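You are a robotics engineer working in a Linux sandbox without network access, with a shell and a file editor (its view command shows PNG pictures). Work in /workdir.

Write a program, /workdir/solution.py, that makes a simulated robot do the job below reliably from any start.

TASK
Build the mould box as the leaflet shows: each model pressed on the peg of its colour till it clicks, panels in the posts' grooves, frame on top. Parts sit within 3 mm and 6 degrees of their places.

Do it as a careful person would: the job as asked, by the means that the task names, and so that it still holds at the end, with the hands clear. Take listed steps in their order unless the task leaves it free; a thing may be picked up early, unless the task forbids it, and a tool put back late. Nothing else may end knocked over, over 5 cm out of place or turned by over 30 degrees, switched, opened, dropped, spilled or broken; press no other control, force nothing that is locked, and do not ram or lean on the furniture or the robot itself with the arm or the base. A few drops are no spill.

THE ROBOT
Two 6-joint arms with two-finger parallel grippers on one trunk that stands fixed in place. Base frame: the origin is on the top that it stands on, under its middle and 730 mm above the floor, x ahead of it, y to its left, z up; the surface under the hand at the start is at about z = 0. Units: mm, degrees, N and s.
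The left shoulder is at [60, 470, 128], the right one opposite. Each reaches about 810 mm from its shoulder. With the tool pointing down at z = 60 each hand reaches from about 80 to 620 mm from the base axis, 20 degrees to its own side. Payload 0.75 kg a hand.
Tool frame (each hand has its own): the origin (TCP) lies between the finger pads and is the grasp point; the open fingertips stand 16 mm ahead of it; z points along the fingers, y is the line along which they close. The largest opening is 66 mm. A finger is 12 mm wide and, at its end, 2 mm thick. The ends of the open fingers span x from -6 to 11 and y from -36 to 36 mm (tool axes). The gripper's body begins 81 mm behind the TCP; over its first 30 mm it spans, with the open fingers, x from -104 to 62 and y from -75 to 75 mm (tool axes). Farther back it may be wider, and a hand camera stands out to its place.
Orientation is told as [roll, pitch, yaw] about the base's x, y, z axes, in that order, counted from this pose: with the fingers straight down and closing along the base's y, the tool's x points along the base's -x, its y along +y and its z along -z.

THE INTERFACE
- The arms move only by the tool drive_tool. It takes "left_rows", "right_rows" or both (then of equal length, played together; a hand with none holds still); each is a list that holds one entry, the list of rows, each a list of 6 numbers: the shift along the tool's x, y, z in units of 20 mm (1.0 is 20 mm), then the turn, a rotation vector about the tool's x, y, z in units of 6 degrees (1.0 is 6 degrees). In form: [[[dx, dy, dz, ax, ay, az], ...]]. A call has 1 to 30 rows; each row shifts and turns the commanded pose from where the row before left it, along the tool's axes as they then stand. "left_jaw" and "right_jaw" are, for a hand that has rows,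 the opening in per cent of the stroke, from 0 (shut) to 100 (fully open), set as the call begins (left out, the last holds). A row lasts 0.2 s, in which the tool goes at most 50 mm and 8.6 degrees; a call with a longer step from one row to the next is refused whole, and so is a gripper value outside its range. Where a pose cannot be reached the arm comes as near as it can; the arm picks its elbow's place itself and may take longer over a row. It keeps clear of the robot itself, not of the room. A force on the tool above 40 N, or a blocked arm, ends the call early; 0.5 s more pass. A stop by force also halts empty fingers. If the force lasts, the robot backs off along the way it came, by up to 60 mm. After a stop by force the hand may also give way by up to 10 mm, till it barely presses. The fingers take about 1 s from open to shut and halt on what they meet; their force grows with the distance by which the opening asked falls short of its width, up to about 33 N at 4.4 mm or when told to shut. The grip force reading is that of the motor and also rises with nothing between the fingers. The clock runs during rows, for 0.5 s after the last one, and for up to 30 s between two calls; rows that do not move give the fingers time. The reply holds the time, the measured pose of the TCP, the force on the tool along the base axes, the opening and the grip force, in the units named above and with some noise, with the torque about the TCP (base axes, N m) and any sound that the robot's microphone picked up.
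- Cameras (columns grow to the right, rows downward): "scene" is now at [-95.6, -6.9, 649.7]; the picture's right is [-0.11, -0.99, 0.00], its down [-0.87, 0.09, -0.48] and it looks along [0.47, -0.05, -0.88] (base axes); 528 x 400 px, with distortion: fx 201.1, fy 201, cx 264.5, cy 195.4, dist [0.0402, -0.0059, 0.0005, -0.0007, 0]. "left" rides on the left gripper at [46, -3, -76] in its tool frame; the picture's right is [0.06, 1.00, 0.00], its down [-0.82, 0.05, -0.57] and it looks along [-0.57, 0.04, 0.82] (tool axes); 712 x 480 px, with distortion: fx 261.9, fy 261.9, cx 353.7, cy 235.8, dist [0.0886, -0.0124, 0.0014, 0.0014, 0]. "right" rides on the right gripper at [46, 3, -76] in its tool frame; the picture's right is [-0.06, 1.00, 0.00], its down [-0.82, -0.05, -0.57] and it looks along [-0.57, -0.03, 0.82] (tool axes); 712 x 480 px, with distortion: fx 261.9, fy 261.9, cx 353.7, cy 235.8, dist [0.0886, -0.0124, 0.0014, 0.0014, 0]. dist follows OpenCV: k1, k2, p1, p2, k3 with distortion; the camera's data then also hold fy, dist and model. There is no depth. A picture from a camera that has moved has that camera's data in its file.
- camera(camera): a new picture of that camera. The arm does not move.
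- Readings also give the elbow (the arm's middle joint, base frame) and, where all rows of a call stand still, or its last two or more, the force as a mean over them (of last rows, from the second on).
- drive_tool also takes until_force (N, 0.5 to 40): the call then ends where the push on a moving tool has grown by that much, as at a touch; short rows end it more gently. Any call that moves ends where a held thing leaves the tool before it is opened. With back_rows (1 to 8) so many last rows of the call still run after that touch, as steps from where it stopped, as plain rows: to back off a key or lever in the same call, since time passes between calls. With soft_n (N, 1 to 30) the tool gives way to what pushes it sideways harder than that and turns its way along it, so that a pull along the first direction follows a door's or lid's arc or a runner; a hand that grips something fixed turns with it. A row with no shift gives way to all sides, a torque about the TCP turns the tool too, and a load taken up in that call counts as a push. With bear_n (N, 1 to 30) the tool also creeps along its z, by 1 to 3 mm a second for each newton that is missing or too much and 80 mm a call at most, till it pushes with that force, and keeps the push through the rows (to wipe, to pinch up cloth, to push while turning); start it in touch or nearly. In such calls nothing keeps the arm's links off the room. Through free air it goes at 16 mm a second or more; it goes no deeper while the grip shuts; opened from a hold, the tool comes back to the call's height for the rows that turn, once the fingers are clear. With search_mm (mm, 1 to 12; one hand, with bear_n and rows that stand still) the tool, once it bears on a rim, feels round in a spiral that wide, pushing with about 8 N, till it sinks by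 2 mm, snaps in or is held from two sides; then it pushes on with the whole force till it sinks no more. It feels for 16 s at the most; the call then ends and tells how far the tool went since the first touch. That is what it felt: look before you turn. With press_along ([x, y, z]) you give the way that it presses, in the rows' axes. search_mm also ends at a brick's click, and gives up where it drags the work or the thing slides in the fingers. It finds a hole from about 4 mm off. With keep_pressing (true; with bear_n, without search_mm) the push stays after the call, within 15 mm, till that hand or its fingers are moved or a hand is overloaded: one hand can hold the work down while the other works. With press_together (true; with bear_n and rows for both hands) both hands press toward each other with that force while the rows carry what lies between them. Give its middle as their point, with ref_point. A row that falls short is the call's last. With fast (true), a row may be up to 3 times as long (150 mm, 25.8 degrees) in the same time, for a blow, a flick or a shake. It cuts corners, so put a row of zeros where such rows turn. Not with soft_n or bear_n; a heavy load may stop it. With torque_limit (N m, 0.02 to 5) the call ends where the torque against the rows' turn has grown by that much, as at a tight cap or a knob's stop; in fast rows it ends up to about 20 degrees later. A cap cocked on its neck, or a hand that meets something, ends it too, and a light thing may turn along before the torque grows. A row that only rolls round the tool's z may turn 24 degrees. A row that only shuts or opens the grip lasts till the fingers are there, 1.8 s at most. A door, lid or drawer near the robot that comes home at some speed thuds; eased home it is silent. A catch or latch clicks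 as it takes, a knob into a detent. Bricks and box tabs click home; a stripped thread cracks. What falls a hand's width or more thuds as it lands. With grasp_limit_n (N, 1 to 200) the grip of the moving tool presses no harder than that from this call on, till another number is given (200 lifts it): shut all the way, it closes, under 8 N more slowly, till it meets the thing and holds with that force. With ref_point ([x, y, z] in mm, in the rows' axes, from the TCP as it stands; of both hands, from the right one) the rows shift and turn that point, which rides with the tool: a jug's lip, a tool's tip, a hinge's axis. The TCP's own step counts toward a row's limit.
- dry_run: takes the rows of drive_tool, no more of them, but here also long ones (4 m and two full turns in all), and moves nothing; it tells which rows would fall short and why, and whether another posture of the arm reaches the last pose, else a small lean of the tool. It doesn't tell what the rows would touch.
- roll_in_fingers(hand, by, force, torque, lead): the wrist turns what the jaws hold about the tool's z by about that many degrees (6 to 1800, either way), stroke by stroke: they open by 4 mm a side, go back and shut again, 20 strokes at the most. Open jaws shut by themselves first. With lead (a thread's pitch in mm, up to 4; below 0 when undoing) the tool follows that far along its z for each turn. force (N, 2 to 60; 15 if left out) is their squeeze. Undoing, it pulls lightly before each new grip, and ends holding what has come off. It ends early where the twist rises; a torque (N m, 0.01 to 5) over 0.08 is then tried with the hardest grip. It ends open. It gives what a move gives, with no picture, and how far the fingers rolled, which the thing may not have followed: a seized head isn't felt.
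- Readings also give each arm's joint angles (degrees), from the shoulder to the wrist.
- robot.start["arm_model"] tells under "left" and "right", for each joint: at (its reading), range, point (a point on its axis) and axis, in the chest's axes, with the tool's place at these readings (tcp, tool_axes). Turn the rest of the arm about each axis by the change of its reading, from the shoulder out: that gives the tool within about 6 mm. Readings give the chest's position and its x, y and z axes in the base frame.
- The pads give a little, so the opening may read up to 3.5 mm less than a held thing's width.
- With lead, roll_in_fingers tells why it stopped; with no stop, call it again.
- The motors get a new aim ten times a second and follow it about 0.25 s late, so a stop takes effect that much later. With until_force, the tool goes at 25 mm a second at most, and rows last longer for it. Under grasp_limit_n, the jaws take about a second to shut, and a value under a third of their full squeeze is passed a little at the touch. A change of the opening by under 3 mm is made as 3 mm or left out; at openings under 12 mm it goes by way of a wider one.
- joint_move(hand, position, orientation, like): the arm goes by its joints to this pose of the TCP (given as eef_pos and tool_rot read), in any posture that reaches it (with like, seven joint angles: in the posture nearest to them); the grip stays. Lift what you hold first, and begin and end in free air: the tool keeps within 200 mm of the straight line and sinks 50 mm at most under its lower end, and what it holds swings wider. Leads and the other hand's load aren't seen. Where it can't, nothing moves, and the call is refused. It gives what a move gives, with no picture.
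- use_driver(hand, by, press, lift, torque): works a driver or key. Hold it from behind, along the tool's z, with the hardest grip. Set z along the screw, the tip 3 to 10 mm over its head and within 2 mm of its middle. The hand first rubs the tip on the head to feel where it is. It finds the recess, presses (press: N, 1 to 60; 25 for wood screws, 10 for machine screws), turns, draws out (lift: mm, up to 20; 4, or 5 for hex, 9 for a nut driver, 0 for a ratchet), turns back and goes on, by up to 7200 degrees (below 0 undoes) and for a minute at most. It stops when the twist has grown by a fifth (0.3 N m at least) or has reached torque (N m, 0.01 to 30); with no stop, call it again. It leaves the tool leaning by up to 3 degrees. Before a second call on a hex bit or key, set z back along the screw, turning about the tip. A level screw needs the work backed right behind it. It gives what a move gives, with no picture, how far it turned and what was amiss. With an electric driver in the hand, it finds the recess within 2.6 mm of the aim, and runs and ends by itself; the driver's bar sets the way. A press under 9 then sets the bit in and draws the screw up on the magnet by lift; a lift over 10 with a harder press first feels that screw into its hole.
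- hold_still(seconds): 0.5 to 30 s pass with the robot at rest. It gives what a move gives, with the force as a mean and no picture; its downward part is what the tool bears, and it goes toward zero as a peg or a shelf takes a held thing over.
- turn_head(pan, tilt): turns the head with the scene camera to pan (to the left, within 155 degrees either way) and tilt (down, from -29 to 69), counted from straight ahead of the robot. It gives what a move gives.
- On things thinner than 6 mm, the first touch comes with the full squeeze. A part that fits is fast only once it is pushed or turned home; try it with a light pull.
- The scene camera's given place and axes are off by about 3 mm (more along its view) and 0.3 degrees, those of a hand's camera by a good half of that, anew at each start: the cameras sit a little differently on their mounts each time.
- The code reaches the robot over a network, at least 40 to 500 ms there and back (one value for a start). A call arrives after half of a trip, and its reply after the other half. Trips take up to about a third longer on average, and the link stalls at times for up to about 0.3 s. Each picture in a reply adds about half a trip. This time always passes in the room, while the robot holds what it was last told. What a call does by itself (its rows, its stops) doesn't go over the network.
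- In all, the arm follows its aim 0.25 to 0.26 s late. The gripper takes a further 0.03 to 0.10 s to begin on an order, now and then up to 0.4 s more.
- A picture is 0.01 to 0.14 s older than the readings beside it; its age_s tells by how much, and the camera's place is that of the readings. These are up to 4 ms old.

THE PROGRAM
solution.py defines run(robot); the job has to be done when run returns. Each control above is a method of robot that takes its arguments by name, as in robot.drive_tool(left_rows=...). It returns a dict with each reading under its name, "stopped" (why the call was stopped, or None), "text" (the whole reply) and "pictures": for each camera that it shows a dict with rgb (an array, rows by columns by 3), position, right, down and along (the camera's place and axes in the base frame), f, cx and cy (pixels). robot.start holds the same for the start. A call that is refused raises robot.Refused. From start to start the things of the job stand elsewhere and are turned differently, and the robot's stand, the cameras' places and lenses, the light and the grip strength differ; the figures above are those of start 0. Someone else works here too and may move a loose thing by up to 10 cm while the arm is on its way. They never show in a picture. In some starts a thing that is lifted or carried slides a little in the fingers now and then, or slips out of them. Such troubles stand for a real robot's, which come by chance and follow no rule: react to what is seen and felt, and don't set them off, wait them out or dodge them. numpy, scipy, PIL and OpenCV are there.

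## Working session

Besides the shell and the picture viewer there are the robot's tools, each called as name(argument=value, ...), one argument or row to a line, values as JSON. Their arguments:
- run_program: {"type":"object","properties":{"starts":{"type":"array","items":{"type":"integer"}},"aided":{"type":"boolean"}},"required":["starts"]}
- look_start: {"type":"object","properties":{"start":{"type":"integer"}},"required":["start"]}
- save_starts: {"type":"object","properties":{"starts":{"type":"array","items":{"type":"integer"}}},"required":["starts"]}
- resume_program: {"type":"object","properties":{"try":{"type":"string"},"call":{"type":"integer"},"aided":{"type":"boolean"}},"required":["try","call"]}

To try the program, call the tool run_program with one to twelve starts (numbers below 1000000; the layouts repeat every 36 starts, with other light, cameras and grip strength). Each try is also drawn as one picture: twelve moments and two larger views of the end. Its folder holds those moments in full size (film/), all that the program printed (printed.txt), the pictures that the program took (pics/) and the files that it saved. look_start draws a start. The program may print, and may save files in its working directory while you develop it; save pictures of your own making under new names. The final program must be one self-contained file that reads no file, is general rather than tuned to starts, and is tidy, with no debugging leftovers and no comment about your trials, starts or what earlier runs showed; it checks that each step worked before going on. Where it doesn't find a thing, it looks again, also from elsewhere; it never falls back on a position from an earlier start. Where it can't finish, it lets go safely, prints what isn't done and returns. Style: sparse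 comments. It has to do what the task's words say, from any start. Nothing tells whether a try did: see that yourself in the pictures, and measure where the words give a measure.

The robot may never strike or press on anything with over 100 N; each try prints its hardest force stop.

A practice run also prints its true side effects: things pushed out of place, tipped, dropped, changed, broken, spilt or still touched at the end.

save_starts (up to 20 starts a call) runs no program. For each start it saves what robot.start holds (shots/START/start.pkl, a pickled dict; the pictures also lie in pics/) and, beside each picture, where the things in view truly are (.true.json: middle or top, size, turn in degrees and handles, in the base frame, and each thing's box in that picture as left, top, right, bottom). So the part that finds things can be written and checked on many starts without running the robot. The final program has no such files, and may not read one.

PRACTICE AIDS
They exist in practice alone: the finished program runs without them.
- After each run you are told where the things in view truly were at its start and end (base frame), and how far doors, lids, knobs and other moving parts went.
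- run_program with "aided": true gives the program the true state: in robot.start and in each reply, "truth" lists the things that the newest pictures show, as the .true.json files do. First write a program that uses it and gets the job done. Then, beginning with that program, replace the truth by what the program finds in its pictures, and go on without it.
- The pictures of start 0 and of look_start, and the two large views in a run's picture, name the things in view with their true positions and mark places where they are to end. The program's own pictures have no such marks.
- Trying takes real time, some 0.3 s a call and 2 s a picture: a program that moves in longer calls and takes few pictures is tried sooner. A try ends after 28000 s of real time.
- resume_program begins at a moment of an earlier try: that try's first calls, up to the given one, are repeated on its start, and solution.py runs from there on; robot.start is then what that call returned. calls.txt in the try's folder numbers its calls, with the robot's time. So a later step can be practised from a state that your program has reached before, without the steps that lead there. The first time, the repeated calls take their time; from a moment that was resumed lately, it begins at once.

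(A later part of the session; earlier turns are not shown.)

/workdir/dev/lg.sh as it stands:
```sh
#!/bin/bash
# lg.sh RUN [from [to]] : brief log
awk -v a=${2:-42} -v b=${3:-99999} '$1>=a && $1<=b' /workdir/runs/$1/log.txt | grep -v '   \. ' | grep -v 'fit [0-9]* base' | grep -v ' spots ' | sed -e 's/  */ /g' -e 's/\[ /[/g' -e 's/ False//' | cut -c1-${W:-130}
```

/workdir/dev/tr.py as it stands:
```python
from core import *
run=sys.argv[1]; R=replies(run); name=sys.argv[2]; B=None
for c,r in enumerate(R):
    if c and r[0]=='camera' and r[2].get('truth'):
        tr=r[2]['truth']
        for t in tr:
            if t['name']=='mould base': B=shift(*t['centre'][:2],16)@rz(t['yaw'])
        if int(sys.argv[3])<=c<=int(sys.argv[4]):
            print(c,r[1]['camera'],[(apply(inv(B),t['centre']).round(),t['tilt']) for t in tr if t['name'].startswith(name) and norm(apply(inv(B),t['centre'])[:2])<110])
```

```bash
cd /workdir; (cd dev; python3 judge.py 032) | cut -c1-200; for s in 132 135 137; do echo "== $s"; awk '/PRACTICE/{p=1} p' runs/032_start$s/log.txt | grep -v "   \. \|world" | cut -c1-170 | head -70; done
```

```text
32_start108 12 parts; worst short side panel 1.5 mm; tilt model cask 0 ; oldest sight 428 of 430
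32_start111 12 parts; worst corner post 1.4 mm; tilt model cask 0 ; oldest sight 397 of 399
32_start123 12 parts; worst corner post 1.7 mm; tilt model cask 0 ; oldest sight 344 of 346
32_start125 12 parts; worst tie frame 1.0 mm; tilt model cask 0 ; oldest sight 475 of 477
32_start127 12 parts; worst short side panel 1.2 mm; tilt short side panel 180 ; oldest sight 508 of 510
32_start128 12 parts; worst tie frame 1.4 mm; tilt model cask 0 ; oldest sight 515 of 517
32_start131 12 parts; worst short side panel 1.1 mm; tilt model cask 0 ; oldest sight 379 of 381
32_start132 10 parts; worst model capstan 1.0 mm; tilt model cask 0 ; oldest sight 474 of 475
32_start133 12 parts; worst corner post 1.4 mm; tilt model cask 0 ; oldest sight 385 of 387
32_start135 12 parts; worst short side panel 1.9 mm; tilt short side panel 180 ; oldest sight 442 of 444
32_start136 12 parts; worst corner post 1.1 mm; tilt model cask 0 ; oldest sight 422 of 425
32_start137 12 parts; worst tie frame 1.0 mm; tilt model cask 0 ; oldest sight 451 of 453
== 132
 346  956.7 PRACTICE short panel [ 400. -240.   14.]
 349  968.6 !! TROUBLE Dropped the short panel slipped out of the fingers
 349  968.6 == short panel
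 352  975.2 fit 106 leaflet 0.70 1009 [524.64 -51.17   1.02]
 352  975.2 fit 107 base 0.72 1353 [303.49 -59.52  16.13]
 352  975.2 fit 108 slotted block 0.45 193 [ 427.32 -177.58   -0.02]
 352  975.2 fit 109 frame 0.73 653 [ 274.36 -373.03    0.11]
 352  975.2 spots cask []
 352  975.2 spots buoy []
 352  975.2 spots capstan [[0.11, [278.5 131.5]], [0.10, [347.5 116.5]]]
 352  975.2 spots post [[0.16, [391. 100.]], [0.11, [ 235. -386.]]]
 352  975.2 spots long panel []
 352  975.2 spots short panel []
 354  985.6 fit 110 leaflet 0.70 930 [523.36 -51.59   1.15]
 354  985.6 fit 111 base 0.75 1369 [303.66 -59.9   16.2 ]
 354  985.6 fit 112 slotted block 0.26 158 [ 322.49 -188.58   -0.03]
 354  985.6 fit 113 frame 0.71 597 [ 275.04 -373.58    0.14]
 354  985.6 spots cask []
 354  985.6 spots buoy []
 354  985.6 spots capstan [[0.13, [299.5 125.5]], [0.11, [374.5 110.5]]]
 354  985.6 spots post [[0.18, [388.  97.]], [0.14, [ 232. -380.]]]
 354  985.6 spots long panel []
 354  985.6 spots short panel []
 356  995.8 fit 114 leaflet 0.67 923 [513.46 -58.15  -0.06]
 356  995.8 fit 115 base 0.73 1424 [302.95 -59.3   16.06]
 356  995.8 fit 116 slotted block 0.36 200 [ 378.9 -191.7    0. ]
 356  995.8 fit 117 frame 0.76 736 [ 273.35 -372.23    0.01]
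 356  995.8 spots cask []
 356  995.8 spots buoy []
 356  995.8 spots capstan [[0.11, [365.5 113.5]], [0.11, [335.5 119.5]]]
 356  995.8 spots post [[0.16, [388. 100.]], [0.14, [ 235. -386.]]]
 356  995.8 spots long panel []
 356  995.8 spots short panel []
 358 1007.5 spots short panel []
 360 1011.6 spots short panel []
 364 1022.6 spots short panel [[0.06, [400. 442.]]]
 366 1026.7 spots short panel [[0.05, [ 432. -246.]]]
 366 1026.7 !! TROUBLE Lost no short panel is in sight
 366 1026.7 == short panel
 369 1032.3 fit 118 leaflet 0.71 1008 [523.24 -51.66   1.27]
 369 1032.3 fit 119 base 0.72 1334 [303.26 -59.44  16.08]
 369 1032.3 fit 120 slotted block 0.44 193 [ 427.14 -177.84    0.  ]
 369 1032.3 fit 121 frame 0.76 653 [ 274.33 -373.      0.04]
 369 1032.3 spots cask []
 369 1032.3 spots buoy []
 369 1032.3 spots capstan [[0.10, [350.5 116.5]], [0.09, [317.5 122.5]]]
 369 1032.3 spots post [[0.16, [388. 100.]], [0.12, [298. 112.]]]
 369 1032.3 spots long panel []
 369 1032.3 spots short panel []
 371 1043.4 fit 122 leaflet 0.68 929 [523.63 -51.37   1.15]
 371 1043.4 fit 123 base 0.74 1369 [303.67 -59.82  16.21]
 371 1043.4 fit 124 slotted block 0.25 157 [ 328.66 -188.12   -0.01]
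 371 1043.4 fit 125 frame 0.71 598 [ 275.05 -373.61    0.12]
 371 1043.4 spots cask []
 371 1043.4 spots buoy []
 371 1043.4 spots capstan [[0.13, [284.5 128.5]], [0.09, [389.5 107.5]]]
 371 1043.4 spots post [[0.17, [388.  97.]], [0.16, [ 235. -386.]]]
 371 1043.4 spots long panel []
 371 1043.4 spots short panel []
 373 1055.3 fit 126 leaflet 0.75 915 [519.62 -52.45   0.52]
 373 1055.3 fit 127 base 0.73 1425 [302.83 -59.26  16.02]
 373 1055.3 fit 128 slotted block 0.15 212 [ 314.09 -261.32   -0.07]
 373 1055.3 fit 129 frame 0.76 736 [ 273.42 -372.27   -0.  ]
 373 1055.3 spots cask []
 373 1055.3 spots buoy []
 373 1055.3 spots capstan [[0.12, [386.5 107.5]], [0.11, [293.5 128.5]]]
 373 1055.3 spots post [[0.15, [385. 100.]], [0.14, [ 232. -383.]]]
 373 1055.3 spots long panel []
 373 1055.3 spots short panel []
 375 1067.9 spots short panel []
== 135
 308  834.8 PRACTICE short panel [190. 270.  14.]
 311  846.7 !! TROUBLE Dropped the short panel slipped out of the fingers
 311  846.7 == short panel
 315  858.2 fit 100 leaflet 0.71 961 [471.4  -21.54   0.88]
 315  858.2 fit 101 base 0.64 1202 [311.37  -0.1   15.94]
 315  858.2 fit 102 slotted block 0.39 242 [170.16 292.01   0.03]
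 315  858.2 fit 103 frame 0.74 559 [ 324.16 -236.13    0.09]
 315  858.2 spots cask []
 315  858.2 spots buoy []
 315  858.2 spots capstan [[0.12, [332.5 227.5]], [0.12, [389.5 221.5]]]
 315  858.2 spots post [[0.21, [ 265. -242.]], [0.20, [ 568. -359.]]]
 315  858.2 spots long panel [[0.06, [216. 250.]]]
 315  858.2 spots short panel [[0.06, [216. 250.]]]
 317  868.2 fit 104 leaflet 0.70 902 [472.13 -20.59   0.93]
 317  868.2 fit 105 base 0.64 1238 [311.97   0.64  15.94]
 317  868.2 fit 106 slotted block 0.38 297 [170.76 292.46  -0.04]
 317  868.2 fit 107 frame 0.74 534 [ 324.75 -235.25    0.13]
 317  868.2 spots cask []
 317  868.2 spots buoy []
 317  868.2 spots capstan [[0.14, [383.5 224.5]], [0.13, [320.5 230.5]]]
 317  868.2 spots post [[0.20, [ 376. -194.]], [0.19, [ 304. -263.]]]
 317  868.2 spots long panel [[0.07, [216. 250.]], [0.02, [388.  38.]]]
 317  868.2 spots short panel [[0.07, [216. 250.]], [0.02, [388.  38.]]]
 319  878.9 fit 108 leaflet 0.72 998 [468.85 -23.21   0.7 ]
 319  878.9 fit 109 base 0.65 1255 [310.55  -0.83  15.92]
 319  878.9 fit 110 slotted block 0.36 224 [170.03 291.43   0.02]
 319  878.9 fit 111 frame 0.74 612 [ 323.12 -236.81    0.06]
 319  878.9 spots cask []
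 319  878.9 spots buoy []
 319  878.9 spots capstan [[0.12, [314.5 230.5]], [0.11, [347.5 224.5]]]
 319  878.9 spots post [[0.20, [ 262. -239.]], [0.18, [ 565. -359.]]]
 319  878.9 spots long panel [[0.04, [216. 250.]]]
 319  878.9 spots short panel [[0.04, [216. 250.]]]
 322  893.2 spots short panel []
 324  897.4 spots short panel [[0.11, [216. 246.]]]
 327  908.6 spots short panel [[0.06, [212. 210.]]]
 329  912.5 spots short panel []
 329  912.5 !! TROUBLE Lost no short panel is in sight
 329  912.5 == short panel
 332  918.1 fit 112 leaflet 0.70 960 [471.89 -21.84   0.82]
 332  918.1 fit 113 base 0.64 1202 [311.45  -0.14  15.95]
 332  918.1 fit 114 slotted block 0.37 242 [169.87 291.98   0.02]
 332  918.1 fit 115 frame 0.73 560 [ 324.08 -236.1     0.09]
 332  918.1 spots cask []
 332  918.1 spots buoy []
 332  918.1 spots capstan [[0.13, [389.5 221.5]], [0.12, [356.5 224.5]]]
 332  918.1 spots post [[0.20, [ 262. -239.]], [0.18, [ 559. -353.]]]
 332  918.1 spots long panel [[0.08, [212. 246.]]]
 332  918.1 spots short panel [[0.08, [212. 246.]]]
 334  930.9 fit 116 short panel 0.43 415 [205.37 268.16  -0.01]
 336  941.4 fit 117 short panel 0.53 197 [183.3  270.93   2.5 ]
 336  941.4 plan short panel inf
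 336  941.4 plan short panel inf
 336  941.4 !! TROUBLE Trouble no way to bring the short panel to its place
 336  941.4 == short panel
 338  952.0 fit 118 short panel 0.44 205 [205.95 270.61   2.24]
 340  962.4 fit 119 short panel 0.39 311 [190.17 220.87   1.94]
 340  962.4 !! TROUBLE Lost the short panel isn't where it seemed to be
 340  962.4 == short panel
 344  976.2 fit 120 leaflet 0.71 960 [471.69 -21.85   0.91]
 344  976.2 fit 121 base 0.64 1202 [311.36  -0.06  15.94]
 344  976.2 fit 122 slotted block 0.37 242 [169.93 291.97   0.02]
 344  976.2 fit 123 frame 0.72 560 [ 323.98 -236.05    0.2 ]
 344  976.2 spots cask []
 344  976.2 spots buoy []
 344  976.2 spots capstan [[0.15, [317.5 230.5]], [0.13, [353.5 224.5]]]
 344  976.2 spots post [[0.20, [ 262. -239.]], [0.18, [ 556. -353.]]]
 344  976.2 spots long panel [[0.08, [212. 246.]]]
 344  976.2 spots short panel [[0.08, [212. 246.]]]
 346  989.6 fit 124 short panel 0.51 269 [199.43 217.11   2.36]
== 137
 342 1013.6 PRACTICE short panel [ 130. -270.   14.]
 345 1027.5 !! TROUBLE Dropped the short panel slipped out of the fingers
 345 1027.5 == short panel
 349 1036.8 fit 112 leaflet 0.76 989 [468.27 -65.71  -0.43]
 349 1036.8 fit 113 base 0.74 1318 [268.37 -78.68  15.67]
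 349 1036.8 fit 114 slotted block 0.39 212 [343.82 437.17   0.02]
 349 1036.8 fit 115 frame 0.62 592 [ 351.45 -338.02   -0.18]
 349 1036.8 spots cask []
 349 1036.8 spots buoy [[0.26, [194.5 452.5]]]
 349 1036.8 spots capstan [[0.11, [305.5  62.5]], [0.11, [278.5  98.5]]]
 349 1036.8 spots post [[0.32, [163. 400.]], [0.19, [301.  52.]]]
 349 1036.8 spots long panel [[0.52, [ 148. -258.]]]
 349 1036.8 spots short panel [[0.52, [ 148. -258.]]]
 352 1054.5 fit 116 short panel 0.80 499 [ 128.38 -270.87    1.59]
 352 1054.5 plan short panel inf
 352 1054.5 plan short panel 9.76 1 None [ 328.92 -107.37  275.72] lean 0.10 42.14 48.26
 355 1067.8 fit 117 short panel 0.72 680 [ 128.68 -271.22    0.3 ]
 361 1079.0 !! TROUBLE Trouble the right arm was stopped: stopped in row 5 (right hand): the force on the tool passed its limit at 48 N (the readings are from after the s
 361 1079.0 == short panel
 361 1079.0 plan short panel inf
 361 1079.0 plan short panel inf
 361 1079.0 !! TROUBLE Trouble no way to bring the short panel to its place
 361 1079.0 == short panel
 365 1091.3 fit 118 short panel 0.77 595 [ 128.78 -270.92    1.5 ]
 365 1091.3 plan short panel inf
 365 1091.3 plan short panel inf
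 365 1091.3 !! TROUBLE Trouble no way to bring the short panel to its place
 365 1091.3 == short panel
 367 1101.7 fit 119 short panel 0.78 593 [ 178.21 -254.97    1.44]
 367 1101.7 plan short panel inf
 367 1101.7 plan short panel inf
 367 1101.7 !! TROUBLE Trouble no way to bring the short panel to its place
 367 1101.7 == short panel
 369 1112.4 fit 120 short panel 0.77 591 [ 128.72 -270.75    1.6 ]
 369 1112.4 plan short panel inf
 369 1112.4 plan short panel 9.76 1 None [ 328.92 -107.37  275.72] lean 0.13 42.14 48.26
 372 1128.5 fit 121 short panel 0.70 662 [ 128.71 -270.96    0.41]
 379 1142.2 gripped 50.40 52.00 [ 2.66  2.84 -1.89 -0.45  0.52  0.06]
 382 1151.5 fit 122 held short panel 0.75 674 [-16.28 -26.27  16.54] [-0.14 -0.27  0.39] [-0.07 -0.67  0.38] 
 384 1158.3 fit 123 offered 0.82 599 [-3.82  0.72 90.7 ] [-1.7   1.99 -0.41  1.33 -0.21 -1.91]
 393 1174.0 gripped 4.00 5 [0.03 0.94 1.21 0.62 0.31 0.08]
 395 1178.1 == short panel
 395 1178.1 plan short panel 3.27 -1 None [290.75  63.81 265.91] lean 49.05 30.59 41.84
 398 1187.3 fit 124 held short panel 0.79 646 [ 2.44  0.51 61.32] [2.16 0.28 2.04] [-0.39 -0.22 -0.33] SLID
 400 1194.5 fit 125 offered 0.69 574 [ 9.58 -6.72 83.98] [-0.88 -5.53 -1.01  1.16 -0.23  0.48]
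 406 1205.6 gripped 4.00 5 [-0.23  0.41  0.72  0.01  0.18  0.11]
 408 1209.7 == short panel
 408 1209.7 plan short panel 3.02 1 1 [ 266.23 -141.06   16.  ] lean 41.94 29.82 None
 410 1221.7 == short panel
 411 1221.7 fit 126 held short panel 0.77 529 [ 7.3   0.02 47.84] [ 0.08  0.06 -3.11] [ 0.1  -0.66 -0.01] SLID
 411 1221.7 fit 127 base 0.62 3530 [269.52 -74.21  15.54] [ 4.13 -3.15 -0.46  0.03 -0.03 -0.84]
 411 1221.7 handiest [2.17]
 411 1221.7 handiest [0.83 0.09]
 414 1230.2 hover -43.50 [-1.05  0.45 -0.08  0.    0.36  0.07]
 416 1239.0 levelled [-7.53  2.08 46.95  0.5   0.05  0.29] [-1.  -1.2 -1. ]
 418 1249.0 centred [-1.37  0.48 33.17  0.26  0.1   0.04] [-0.6 -1.5  0.4]
 419 1249.0 fit 128 held short panel 0.85 374 [ 7.46 -0.02 47.74] [ 0.16 -0.06 -0.11] [-0.   -0.    0.09] 
 420 1253.4 entered 0 [-1.19  0.66 -0.68  0.18  0.15 -0.1 ] [3.4 1.6 3.1] False
 426 1267.7 fit 129 base 0.70 4011 [270.14 -74.3   15.57] [ 0.62 -0.1  -0.43 -0.12 -0.07 -0.1 ]
 426 1267.7 fit 130 seated post 0.68 294 [ 320.07 -144.14    5.05] [ 0.25  0.42 -0.73  0.08 -0.04 -0.68]
 426 1267.7 fit 131 seated post 0.69 333 [ 219.29 -143.6     1.45] [-0.53  0.49 -4.21 -0.09 -0.4   1.01]
 426 1267.7 fit 132 base 0.70 4011 [270.14 -74.3   15.55] [ 0.    0.   -0.45 -0.13 -0.06 -0.  ]
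 426 1267.7 fit 133 seated short panel 0.94 282 [ 269.53 -144.36   14.56] [-0.28 -0.06 -1.15 -0.44 -0.59 -0.12]
 428 1273.9 fit 134 base 0.68 3937 [269.83 -73.96  14.98] [-0.31  0.34 -1.02 -0.05 -0.06  0.08]
 428 1273.9 fit 135 seated short panel 0.67 208 [270.    -4.2   14.46] [-0.07 -0.24 -0.46  0.29  0.02 -0.15]
 428 1273.9 fit 136 seated long panel 0.97 373 [319.59 -73.97  14.24] [-0.25  0.16 -0.8  -0.21  0.17  0.2 ]
 428 1273.9 fit 137 seated long panel 0.95 326 [219.93 -73.79  14.22] [ 0.09 -0.   -0.71  0.04 -0.16 -0.12]
 428 1273.9 fit 138 seated post 0.67 377 [ 319.74 -143.74    3.95] [ 0.13  0.39 -1.14  0.65  0.39 -0.46]
 428 1273.9 fit 139 seated post 0.00 0 [ 219.61 -143.8     4.98] [ 0.  0.  0. -0.  0.  0.]
 428 1273.9 fit 140 seated post 0.76 238 [320.11  -3.9    4.35] [ 0.03  0.24 -0.62 -0.57  0.51  0.02]
```

```bash
cd /workdir; W=190 dev/lg.sh 032_start137 352 380 | grep -v short\ \\[ | head -50; awk '$1>=355 && $1<=379' runs/032_start137/log.txt | grep "   \. [rl]" | cut -c1-150; for s in 125 137 108 133 136 132 127; do echo "== $s"; grep -B4 TROUBLE runs/032_start$s/log.txt | grep -v "   \. \|world\|spots" | cut -c1-170 | head -12; done
```

```text
 352 1054.5 fit 116 short panel 0.80 499 [128.38 -270.87 1.59]
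 352 1054.5 plan short panel inf
 352 1054.5 plan short panel 9.76 1 None [328.92 -107.37 275.72] lean 0.10 42.14 48.26
 355 1067.8 fit 117 short panel 0.72 680 [128.68 -271.22 0.3 ]
 361 1079.0 !! TROUBLE Trouble the right arm was stopped: stopped in row 5 (right hand): the force on the tool passed its limit at 48 N (the readings are from after the stop); the commanded 
 361 1079.0 == short panel
 361 1079.0 plan short panel inf
 361 1079.0 plan short panel inf
 361 1079.0 !! TROUBLE Trouble no way to bring the short panel to its place
 361 1079.0 == short panel
 365 1091.3 fit 118 short panel 0.77 595 [128.78 -270.92 1.5 ]
 365 1091.3 plan short panel inf
 365 1091.3 plan short panel inf
 365 1091.3 !! TROUBLE Trouble no way to bring the short panel to its place
 365 1091.3 == short panel
 367 1101.7 fit 119 short panel 0.78 593 [178.21 -254.97 1.44]
 367 1101.7 plan short panel inf
 367 1101.7 plan short panel inf
 367 1101.7 !! TROUBLE Trouble no way to bring the short panel to its place
 367 1101.7 == short panel
 369 1112.4 fit 120 short panel 0.77 591 [128.72 -270.75 1.6 ]
 369 1112.4 plan short panel inf
 369 1112.4 plan short panel 9.76 1 None [328.92 -107.37 275.72] lean 0.13 42.14 48.26
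 372 1128.5 fit 121 short panel 0.70 662 [128.71 -270.96 0.41]
 379 1142.2 gripped 50.40 52.00 [2.66 2.84 -1.89 -0.45 0.52 0.06]
 356 1070.7    . r 6 [ 148.6 -250.5   21.1] F [-1.  -3.8 -3.8] w 59.20 
 357 1072.3    . r 4 [ 149.2 -249.5   16.7] F [-2.9 -4.9  8.4] w 58.40 
 358 1074.0    . r 4 [ 149.1 -249.6   16.9] F [-4.2 -6.7  1.6] w 58.80 
 359 1075.7    . r 4 [ 149.6 -249.2   16.9] F [-3.6 -8.4  7.9] w 58.40 
 360 1077.3    . r 4 [ 149.5 -249.    17. ] F [-1.8 -6.8  7.4] w 58.40 
 361 1079.0    . r 6 [ 149.2 -249.2   16.6] F [-3.  -1.5  6.1] w 58.40 stopped in row 5 (right hand): the force on the tool passed its limit at 48 N (
 362 1082.6    . r 7 [ 152.  -243.7  103.2] F [1.7 3.  2.3] w 59.20  stops so far: 1, the hardest at 48 N
 363 1089.5    . r 35 [ 126.8 -224.7  152.3] F [ 1.2 -0.4  3. ] w 66.00  stops so far: 1, the hardest at 48 N
 364 1091.3    . r 35 [ 126.9 -225.7  117.9] F [-0.3 -2.6 -4.2] w 66.00  stops so far: 1, the hardest at 48 N
 366 1101.7    . r 13 [ 127.4 -225.5  119.4] F [ 0.2 -2.2 -4. ] w 66.00  stops so far: 1, the hardest at 48 N
 368 1112.4    . r 13 [ 126.6 -226.   119.7] F [-0.3  0.7 -1.6] w 66.00  stops so far: 1, the hardest at 48 N
 370 1125.9    . r 39 [ 149.8 -246.2   91.7] F [2.7 8.4 0.5] w 66.00  stops so far: 1, the hardest at 48 N
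 371 1128.5    . r 39 [ 150.  -248.1   49.4] F [ 0.3 -1.  -3.9] w 66.00  stops so far: 1, the hardest at 48 N
 373 1131.3    . r 6 [ 150.7 -248.6   24.2] F [-0.8 -4.6 -2.5] w 66.00  stops so far: 1, the hardest at 48 N
 374 1133.2    . r 5 [ 150.3 -249.3   16.7] F [-2.4 -7.8  4.3] w 65.20  stops so far: 1, the hardest at 48 N
 375 1134.9    . r 4 [ 150.4 -248.4   16.7] F [-2.2 -6.1  2. ] w 65.60  stops so far: 1, the hardest at 48 N
 376 1136.6    . r 4 [ 150.6 -247.2   16.6] F [-2.3 -3.6  4.6] w 65.60  stops so far: 1, the hardest at 48 N
 377 1138.2    . r 4 [ 150.7 -247.1   16.8] F [-2.5 -3.6  8.3] w 65.60  stops so far: 1, the hardest at 48 N
 378 1140.5    . r 7 [ 151.  -247.    16.3] F [-3.1 -4.5 18.9] w 64.80  stops so far: 1, the hardest at 48 N
 379 1142.2    . r 1 [ 151.2 -246.4   16.3] F [-0.28 -2.19  9.58] w 50.40  stops so far: 1, the hardest at 48 N
== 125
 282  825.1 PRACTICE post [ 130. -120.   14.]
 284  833.7 !! TROUBLE Dropped the post slipped out of the fingers
--
 290  856.1 fit 81 post 0.69 252 [53.22 -3.99  0.01]
 290  856.1 votes [  0.   -10.05 -13.34  -9.04]
 290  856.1 plan post inf
 290  856.1 plan post inf
 290  856.1 !! TROUBLE Trouble no way to bring the post to its place
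== 137
 143  450.1 fit 43 post 0.70 260 [240.19 310.97  -0.16]
 143  450.1 votes [-25.29 -20.47   0.    -5.52]
 143  450.1 plan post inf
 143  450.1 plan post inf
 143  450.1 !! TROUBLE Trouble no way to bring the post to its place
--
 145  458.4 fit 44 post 0.00 0 [241. 298.   0.]
 147  465.1 fit 45 post 0.00 0 [241. 298.   0.]
 147  465.1 !! TROUBLE Lost the post isn't where it seemed to be
--
 345 1027.5 !! TROUBLE Dropped the short panel slipped out of the fingers
--
== 108
 331  922.8 fit 95 base 0.79 2965 [301.45 -50.14  15.94] [ 5.63 -2.2  -0.06 -0.06 -0.17 -1.26]
 331  922.8 fit 96 seated post 0.65 37 [ 328.86 -131.57    6.02] [-0.19  0.07 -0.08  9.8   5.56 -0.84]
 331  922.8 !! TROUBLE Trouble the long panel has missed a groove
== 133
  72  238.3 plan buoy 2.25 1 0 [333.6   9.   16. ] lean 51.92 38.00 None
  74  248.2 fit 27 buoy 0.41 796 [ 179.19 -303.02   19.24]
  74  248.2 !! TROUBLE Lost the buoy isn't where it was
== 136
 242  610.8 PRACTICE post [130. 270.  14.]
 244  618.4 !! TROUBLE Dropped the post slipped out of the fingers
--
 396 1036.8 fit 134 frame 0.40 1625 [ 323.22 -317.82    0.15]
 396 1036.8 !! TROUBLE Lost the frame isn't where it was
== 132
 120  331.7 plan capstan 3.22 1 0 [298.34 -23.58  16.  ] lean 48.00 45.00 None
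 122  341.6 fit 38 capstan 0.77 715 [ 178.05 -213.33   12.18]
 122  341.6 !! TROUBLE Trouble the capstan doesn't lie as it did
--
 349  968.6 !! TROUBLE Dropped the short panel slipped out of the fingers
--
 366 1026.7 !! TROUBLE Lost no short panel is in sight
--
 382 1085.5 !! TROUBLE Lost no short panel is in sight
--
 398 1143.4 !! TROUBLE Lost no short panel is in sight
--
== 127
 104  295.9 == buoy
 105  295.9 fit 32 held buoy 0.71 511 [-9.56  0.08 19.49] [-0.31  0.04 -0.15] [-0.07 -0.49 -0.08] 
 105  295.9 fit 33 base 0.86 1343 [371.28 -15.36  16.54] [ 0.08  0.32  0.54 -0.11  0.05  0.01]
 105  295.9 handiest [inf]
 105  295.9 !! TROUBLE Trouble the buoy won't go into its place as it is held
--
 434 1046.6 PRACTICE short panel [160. 300.  14.]
 436 1055.4 !! TROUBLE Dropped the short panel slipped out of the fingers
```

```bash
cd /workdir; awk '$1>=318 && $1<=336' runs/032_start108/log.txt | grep -v "short \[\|world" | cut -c1-160; cd dev; python3 tr.py 032_start108 "corner post" 328 332; python3 tr.py 032_start108 "long side panel" 328 332; cd ..; echo; grep -h "seated post" runs/029_*/log.txt runs/032_*/log.txt | awk '{print $8}' | sort -n | awk '{a[NR]=$1} END{print NR, a[int(NR*.02)], a[int(NR*.05)], a[int(NR*.1)], a[int(NR*.2)], a[int(NR*.5)]}'; grep -B3 "missed a groove" runs/02[5-9]*/log.txt runs/03*/log.txt | grep "seated post" | cut -c1-170
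```

```text
 318  881.5    . l 6 [343.9 -60.5 123.6] F [-4.6  5.1 -2.1] w 3.80 
 319  883.1    . l 4 [344.9 -61.3 122.4] F [ 3.8 -4.6 -0.4] w 3.80 
 320  884.6    . l 4 [344.4 -60.6 119.1] F [-2.1  2.4 -2.2] w 3.80 
 320  884.6 hover -63.50 [ 0.14  0.72 -0.77 -0.04  0.08  0.13]
 321  891.5    . l 50 [348.1 -51.2 119.6] F [-7.5  9.7 -2.9] w 3.80 
 322  896.2    . l 50 [345.2 -55.6 111.6] F [ 0.1 -1.9 -0.9] w 3.80 
 322  896.2 levelled [ 0.95  5.37 46.41 -0.1  -0.1  -0.2 ] [ 0.1 -1.9 -0.9]
 323  902.2    . l 26 [344.7 -60.3  97.4] F [-1.7  2.2 -1.9] w 3.80 
 323  902.2 centred [ 0.31  0.87 32.24  0.08  0.01 -0.04] [-1.7  2.2 -1.9]
 324  902.2 fit 94 held long panel 0.90 630 [23.73  0.66 42.5 ] [0.03 0.01 0.01] [-0.02 -0.02 -0.01] 
 325  906.0    . l 10 [344.5 -62.1  65.1] F [ 4.4 -6.5  1.8] w 3.80 
 325  906.0 entered 0 [ 0.21 -1.08 -0.06 -0.11 -0.05 -0.11] [ 4.4 -6.5  1.8] False
 326  907.6    . l 4 [344.5 -62.1  65.3] F [-2.81  3.6  -2.11] w 3.80 
 327  908.7    . l 1 [344.6 -62.2  65.5] F [-0.79  1.18 -1.18] w 19.80 
 328  910.9    . l 7 [344.6 -62.6  99.2] F [-2.3  3.8 -1.1] w 19.80 
 329  917.9    . l 29 [298.1 468.5 222.9] F [0.4 0.9 0.4] w 19.80 
 330  922.8    . r 20 [349.  -53.4 181.3] F [7.2 8.7 5. ] w 65.90 
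 331  922.8 fit 95 base 0.79 2965 [301.45 -50.14  15.94] [ 5.63 -2.2  -0.06 -0.06 -0.17 -1.26]
 331  922.8 fit 96 seated post 0.65 37 [ 328.86 -131.57    6.02] [-0.19  0.07 -0.08  9.8   5.56 -0.84]
 331  922.8 !! TROUBLE Trouble the long panel has missed a groove
 331  922.8 == long panel
 331  922.8 plan long panel 0.00 1 1 [349.3  -64.63  16.  ] lean 0.00 0.00 None
 332  928.0    . r 13 [348.6 -64.3 101.8] F [-5.5 -7.  -3.4] w 20.30 
 333  928.0 fit 97 base 0.67 3179 [301.1  -49.92  16.51] [-0.35  0.22  0.51 -0.11 -0.3  -0.02]
 333  928.0 fit 98 long panel 0.88 815 [349.   -64.43  21.17]
 334  931.0    . r 6 [348.1 -62.5  73.8] F [-4.8 -6.7 -2.6] w 20.30 
 335  932.6    . r 4 [349.7 -61.6  69.5] F [-1.1 -2.2 -0.8] w 20.30 
 336  933.8    . r 1 [349.9 -61.   69.4] F [1.6  1.84 1.46] w 3.80 
 336  933.8 gripped 3.80 5 [-0.89 -0.29 -0.21  0.3  -0.67 -0.12]
331 right [(array([ 71., -50.,  26.]), 0), (array([71., 50., 26.]), 0), (array([-70.,  50.,  26.]), 0), (array([-70., -50.,  26.]), 0)]
331 right [(array([  0., -49.,  26.]), 0), (array([ 1., 49., 26.]), 0)]

401 0 0 127 240 333
runs/032_start108/log.txt- 331  922.8 fit 96 seated post 0.65 37 [ 328.86 -131.57    6.02] [-0.19  0.07 -0.08  9.8   5.56 -0.84]
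```

```bash
cd /workdir; awk '$1>=349 && $1<=356' runs/032_start137/log.txt | grep "   \. [rl]" | cut -c1-120; sed -n 150,286p src/d_view.py | grep -v '# DBG$'
```

```text
 350 1050.1    . r 4 [ 300.  -471.2  226.9] F [-3.07  0.26 -4.75] w 50.00 
 351 1054.5    . r 18 [ 180.2 -224.3  141. ] F [-0.2 -1.2 -3. ] w 66.00 
 353 1066.6    . r 32 [ 148.8 -251.8   48.3] F [1.2 0.  3.4] w 59.20 
 354 1067.8    . r 32 [ 148.4 -251.7   48.3] F [-1.  -2.5 -3.9] w 59.20 
 356 1070.7    . r 6 [ 148.6 -250.5   21.1] F [-1.  -3.8 -3.8] w 59.20 
        overlap = np.exp(-across / 2 - ((apart ** 2).sum(2) - across) / 128) * (normal @ normal.T) ** 4
        met = matched(*self.nearest_edges(uv, normal, 1.5, shape.grey))
        return (met - 0.25) @ (length / np.maximum(overlap @ length / 20, 1))

    def ridge(self, grey):
        """Edge strength for eight directions, for trying many poses at once."""
        if grey not in self.ridges:
            image = self.image * np.array([max(grey, self.least_grey), 1, 1], np.float32)
            gx, gy = (cv2.Sobel(image, -1, i, 1 - i) / 8 for i in (1, 0))
            xx, xy, yy = (gx * gx).sum(2), (gx * gy).sum(2), (gy * gy).sum(2)
            maps = []
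            for a in np.arange(8) * np.pi / 8:
                aligned = (xx - yy) * np.cos(2 * a) + 2 * xy * np.sin(2 * a)
                maps.append(cv2.GaussianBlur(aligned / (xx + yy + 2 * self.grain ** 2), (0, 0), 0.7))
            self.ridges[grey] = np.array(maps, np.float32)
        return self.ridges[grey]

    def support(self, shape, uv, normal):
        way = np.round(np.arctan2(normal[:, 1], normal[:, 0]) * 8 / np.pi).astype(int) % 8
        at = np.clip(np.round(uv).astype(int), 0, self.size - 1)
        return self.ridge(shape.grey)[way, at[..., 1], at[..., 0]]


class Fit:
    """A pose, the share of the expected edges that the pictures show there, and their length in pixels."""

    def __init__(self, T, share=0.0, length=0.0, spread=None):
        self.T, self.share, self.length, self.spread = T, share, length, spread
        self.evidence = (share - 0.3) * length


def best_of(fits):
    return max(fits, key=lambda found: found.evidence if found.length else -np.inf, default=Fit(np.eye(4)))


def fit(views, shape, T, slack, but=(), prior=None, reaches=(4, 2.5, 1.5, 1.5)):
    """Lays the shape's edges on the pictures'. slack: the spread of the pose about prior, per world axis."""
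    prior, weight = T if prior is None else prior, 1 / np.array(slack, float) ** 2
    for reach in reaches:
        terms = []
        for view in views:
            points, uv, normal, length = view.edges(shape, T, but)
            if len(points):
                miss, strength = view.nearest_edges(uv, normal, reach, shape.grey)
                world = apply(T, points)
                moves = [np.tile(e, (len(world), 1)) for e in np.eye(3)]
                moves += [np.cross(np.radians(e), world - T[:3, 3]) for e in np.eye(3)]
                J = [((view.project(world + 0.01 * m) - uv) * normal).sum(1) * 100 for m in moves]
                terms.append(np.c_[np.array(J).T, miss, strength, length])
        if sum(map(len, terms)) < 8:
            return Fit(T)
        terms = np.vstack(terms)
        J, (miss, strength, length) = terms[:, :6], terms[:, 6:].T
        trust = np.clip((strength - 0.7) / 2.5, 0, 1) * length / (4 + length.sum() / 400)
        d, back = np.zeros(6), change(T, prior)
        for width in reach * np.array([0.7, 0.45, 0.3, 0.25, 0.25]):
            w = trust / (1 + ((miss - J @ d) / width) ** 2)
            spread = inv(J.T @ (J * w[:, None]) + np.diag(weight))
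            d = spread @ (J.T @ (w * miss) + weight * back)
        T = nudge(T, d)
    return Fit(T, matched(miss - J @ d, strength) @ length / length.sum(), length.sum(), spread)


def search(view, shape, poses, span, but=()):
    """Slides each of the poses along x and y by up to span; returns the best place of each, best first."""
    step = 1.4 * view.scale(poses[0][:3, 3])
    steps = np.arange(-int(span / step), int(span / step) + 1) * step
    grid = np.array(list(itertools.product(steps, steps, [0])))
    ranked = []
    for T in poses:
        points, _, normal, length = view.edges(shape, T, but)
        if len(points) >= 12:
            skip = int(2 * len(points) / min(length.sum(), 400)) + 1
            pixels = view.project(apply(T, points[::skip]) + grid[:, None])
            score = view.support(shape, pixels, normal[::skip]) @ length[::skip] * skip
            ranked.append((score.max(), shift(*grid[score.argmax()]) @ T))
    return [T for _, T in sorted(ranked, key=lambda entry: -entry[0])]


def edge_on_handicap(view, tool, thing, others):
    """What counts against poses of a held panel, whose long edges look much the same however it has slid or swung.

    That is how far its ends would lie off those of the blue strip, and a little for a swing or a level slide."""
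    eye, angles = apply(inv(tool), view.T[:3, 3]), np.arange(-8, 78, 0.2)
    rays = ry(-angles)[:, :3, 2]
    pixels = view.project(apply(tool, eye * [1, 0, 1] + np.array([70 * rays, 140 * rays])))
    blue = sample(view.likeness("pale blue"), pixels).max(0) - 0.5
    blue = np.where(sample(np.float32(view.cover(others)), pixels).any(0), np.minimum(blue, 0), blue)
    gain, level = 0.4 * np.cumsum(blue), np.cross(tool[2, :3], (0, 1, 0))

    def handicap(poses):
        corners = apply(poses, thing.kind.shape.corners) - eye
        seen = np.degrees(np.arctan2(-corners[..., 0], corners[..., 2]))
        spanned = np.interp(seen.max(-1), angles, gain) - np.interp(seen.min(-1), angles, gain)
        short = (gain - np.minimum.accumulate(gain)).max() - spanned
        swing = np.degrees(np.arccos(np.minimum(poses[..., :3, 0] @ thing.local[:3, 0], 1)))
        aside = abs((apply(poses @ inv(thing.local), [PIVOT])[..., 0, :] - PIVOT) @ level)
        return 0.11 * np.log(np.maximum(2 * short, 1)) + 0.01 * np.minimum(swing, 6) + 0.012 * aside

    return handicap


def refit_held(view, thing, slack, handicap=lambda poses: 0):
    """The part's pose in the fingers, and whether it has clearly swung or slid since it was taken."""
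    shape, far = thing.kind.shape, 20 if thing.kind is FRAME else 9
    swing, far_swung = (76, 8) if thing.kind in PANELS else (48, 3)
    stayed, fits, ranked = fit([view], shape, thing.local, slack, [thing], thing.taken), [], []
    slides = np.array([shift(x, 0, z) for x in np.arange(-far, far + 0.1, 0.6) for z in np.arange(-9, 13, 1.5)])
    for angle in range(-swing, swing + 1, 4):
        T = about(PIVOT, ry(angle)) @ thing.local
        points, _, normal, length = (column[::2] for column in view.edges(shape, T, [thing]))
        tried = slides[norm(slides[:, :3, 3], axis=1) < (far + 5 if abs(angle) < 10 else far_swung)]
        if len(points) >= 8:
            score = view.support(shape, view.project(apply(tried @ T, points)), normal) @ length / length.sum()
            score -= 0.004 * norm(tried[:, :3, 3], axis=1) + handicap(tried @ T)
            ranked.append((score.max(), tried[score.argmax()] @ T))
    for _, T in sorted(ranked, key=lambda entry: -entry[0])[:5]:
        fits.append(fit([view], shape, T, (1.5, 1, 1.5, 1, 2, 1), [thing], reaches=(3, 2, 1.5)))

    def worth(found):
        gone = norm(apply(found.T, shape.corners) - apply(stayed.T, shape.corners), axis=1).mean()
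        return found.share - handicap(found.T) - (found is not stayed) * (0.05 + 0.012 * min(gone, 10))

    found = max([stayed] + fits, key=worth)
    return found, found is not stayed


def track(view, shape, poses, span, slack, but=(), large=False):
    """The best fit near any of the poses; a thing that is large in the picture is first sought in a coarse copy."""
    large = large or shape.radius > 90 * view.scale(apply(poses[0], shape.middle))
    first, fits = view.coarse() if large else view, []
    for prior in search(first, shape, poses, span, but)[:3]:
        T = fit([first], shape, prior, slack, but).T if large else prior
        fits.append(fit([view], shape, T, slack, but, prior))
    return best_of(fits)
```

```bash
cd /workdir; cat dev/core.py dev/off.py | head -70; ls runs/032_start132 | head -30 | tr '\n' ' '; ls runs/032_start132/pics | grep scene | tr '\n' ' '; cat dev/ed.py
```

```text
import glob,pickle,json,sys,os
def _load0(parts='abc'):
    for f in sorted(glob.glob('/workdir/src/*.py')):
        if os.path.basename(f)[0] in parts: exec(compile(open(f).read(),f,'exec'),globals())
_load0(os.environ.get('PARTS','abcdefghi'))
np.set_printoptions(precision=2,suppress=True,linewidth=170)
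def load(run,n):
    d=pickle.load(open(f'/workdir/runs/{run}/{n}.pkl','rb')); return d,list(d['pictures'].values())[0]
def canvas(rgb,z=2,gain=1.):
    return cv2.resize((255*np.clip(gain*rgb[...,::-1]/255.,0,1)**.7).astype(np.uint8),None,fx=z,fy=z,interpolation=cv2.INTER_CUBIC)
def dots(im,uv,z=2,col=(0,255,0),r=1.):
    for u in (np.asarray(uv)+.5)*z-.5:
        if abs(u).max()<1e4: cv2.circle(im,tuple((u*16).astype(int)),int(16*r),col,-1,cv2.LINE_AA,4)
    return im
def crop(im,c,h,z):
    x,y=(np.array(c)*z).astype(int); h=int(h*z)
    p=cv2.copyMakeBorder(im,2*h,2*h,2*h,2*h,0); x=np.clip(x,-h,im.shape[1]+h-1); y=np.clip(y,-h,im.shape[0]+h-1)
    return p[y+h:y+3*h,x+h:x+3*h].copy()
def sheet(ims,nc,name='a'):
    h=max(i.shape[0] for i in ims); w=max(i.shape[1] for i in ims)
    ims=[cv2.copyMakeBorder(i,0,h-i.shape[0],0,w-i.shape[1],0) for i in ims]
    while len(ims)%nc: ims.append(ims[0]*0)
    cv2.imwrite(f'/workdir/view/{name}.png',np.vstack([np.hstack(ims[i:i+nc]) for i in range(0,len(ims),nc)]))

def replies(run):
    f=open((run if run[0]=='/' else '/workdir/runs/'+run)+'/replies.pkl','rb'); out=[]
    try:
        for _ in range(100000): out.append(pickle.load(f))
    except Exception: pass
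    return out
_PF={}
def picfile(run,call):
    run=run if run[0]=='/' else '/workdir/runs/'+run
    if run not in _PF:
        R=replies(run); calls=[i for i,r in enumerate(R) if i and r[0]=='camera']
        files=sorted((f for f in glob.glob(run+'/pics/*.png') if int(os.path.basename(f).split('_')[0])>0),key=lambda f:int(os.path.basename(f).split('_')[0]))
        _PF[run]=dict(zip(calls,files[len(files)-len(calls):] if len(files)>len(calls)+1 else files))
    return _PF[run][call]

# ---- replaying states
def note(*a): pass
def show(*a): pass
def check(*a): pass
def checkpoint(*a): pass
KINDS={k.name:k for k in MODELS+[BASE,POST,FRAME,LEAFLET,LONG,SHORT,RACK]}
NAMES={"base":"mould base","post":"corner post","frame":"tie frame","long panel":"long side panel","short panel":"short side panel","cask":"model cask","buoy":"model buoy","capstan":"model capstan"}
def state(run,n,robot=None):
    class L(pickle.Unpickler):
        def persistent_load(s,key): return robot if key=='robot' else KINDS[key[5:]] if key.startswith('kind') else globals()[key[6:]]
    return L(open((run if run[0]=='/' else '/workdir/runs/'+run)+f'/state{n}.pkl','rb')).load()
def states(run): return sorted(int(os.path.basename(f)[5:-4]) for f in glob.glob(f'/workdir/runs/{run}/state*.pkl'))
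def picture(run,R,n):
    p=dict(list(R[n][2]['pictures'].values())[0]); p['rgb']=cv2.imread(picfile(run,n))[...,::-1]; return p
def truth_of(r,thing):
    c=[t for t in r['truth'] if t['name']==NAMES[thing.kind.name]]
    return min(c,key=lambda t:norm(np.array(t['centre'])-thing.middle)) if c else None
# offline views of a log-free run: calibrates both arms from its pictures
from core import *
import types
class Off:
    def __init__(s,run,n):
        s.dir=f'/workdir/runs/{run}_start{n}/pics/'; start=pickle.load(open(f'/workdir/shots/{n}/start.pkl','rb'))
        class Refused(Exception): pass
        def jm(**k): raise Refused
        s.job=j=Job(types.SimpleNamespace(start=start,Refused=Refused,joint_move=jm))
        s.told={a.side:inv(a.told)@camera_pose(start['pictures'][a.side]) for a in j.arms}
        s.files={int(os.path.basename(f).split('_')[0]):f for f in glob.glob(s.dir+'*.png')}
        j.picture=lambda cam:s.pic
        cache=f'/tmp/off{run}_{n}.pkl'
        s.load(min(k for k,f in s.files.items() if k and 'scene' in f)); j.survey()
calls.txt film film.png fit001.pkl fit002.pkl fit003.pkl fit004.pkl fit005.pkl fit006.pkl fit007.pkl fit008.pkl fit009.pkl fit010.pkl fit011.pkl fit012.pkl fit013.pkl fit014.pkl fit015.pkl fit016.pkl fit017.pkl fit018.pkl fit019.pkl fit020.pkl fit021.pkl fit022.pkl fit023.pkl fit024.pkl fit025.pkl fit026.pkl fit027.pkl 000_scene.json 000_scene.png 008_scene.json 008_scene.png 400_scene.json 400_scene.png 402_scene.json 402_scene.png 404_scene.json 404_scene.png 417_scene.json 417_scene.png 419_scene.json 419_scene.png 421_scene.json 421_scene.png 433_scene.json 433_scene.png 435_scene.json 435_scene.png 437_scene.json 437_scene.png 449_scene.json 449_scene.png 451_scene.json 451_scene.png 453_scene.json 453_scene.png 465_scene.json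 465_scene.png 467_scene.json 467_scene.png 469_scene.json 469_scene.png 481_scene.json 481_scene.png 483_scene.json 483_scene.png 485_scene.json 485_scene.png 498_scene.json 498_scene.png 500_scene.json 500_scene.png 502_scene.json 502_scene.png 514_scene.json 514_scene.png 516_scene.json 516_scene.png def sub(f,a,b):
    f='/workdir/'+f; s=open(f).read(); assert s.count(a)==1,(f,a,s.count(a)); open(f,'w').write(s.replace(a,b))
def between(f,a,b,new):
    f='/workdir/'+f; s=open(f).read(); assert s.count(a)==1,(f,a,s.count(a)); i=s.index(a); j=s.index(b,i+1) if b else len(s); open(f,'w').write(s[:i]+new+s[j:])
A,B,C,D,E,F,G,H,I='src/a_math.py src/b_shape.py src/c_parts.py src/d_view.py src/e_plan.py src/f_arm.py src/g_job.py src/h_work.py src/i_job.py'.split()
```

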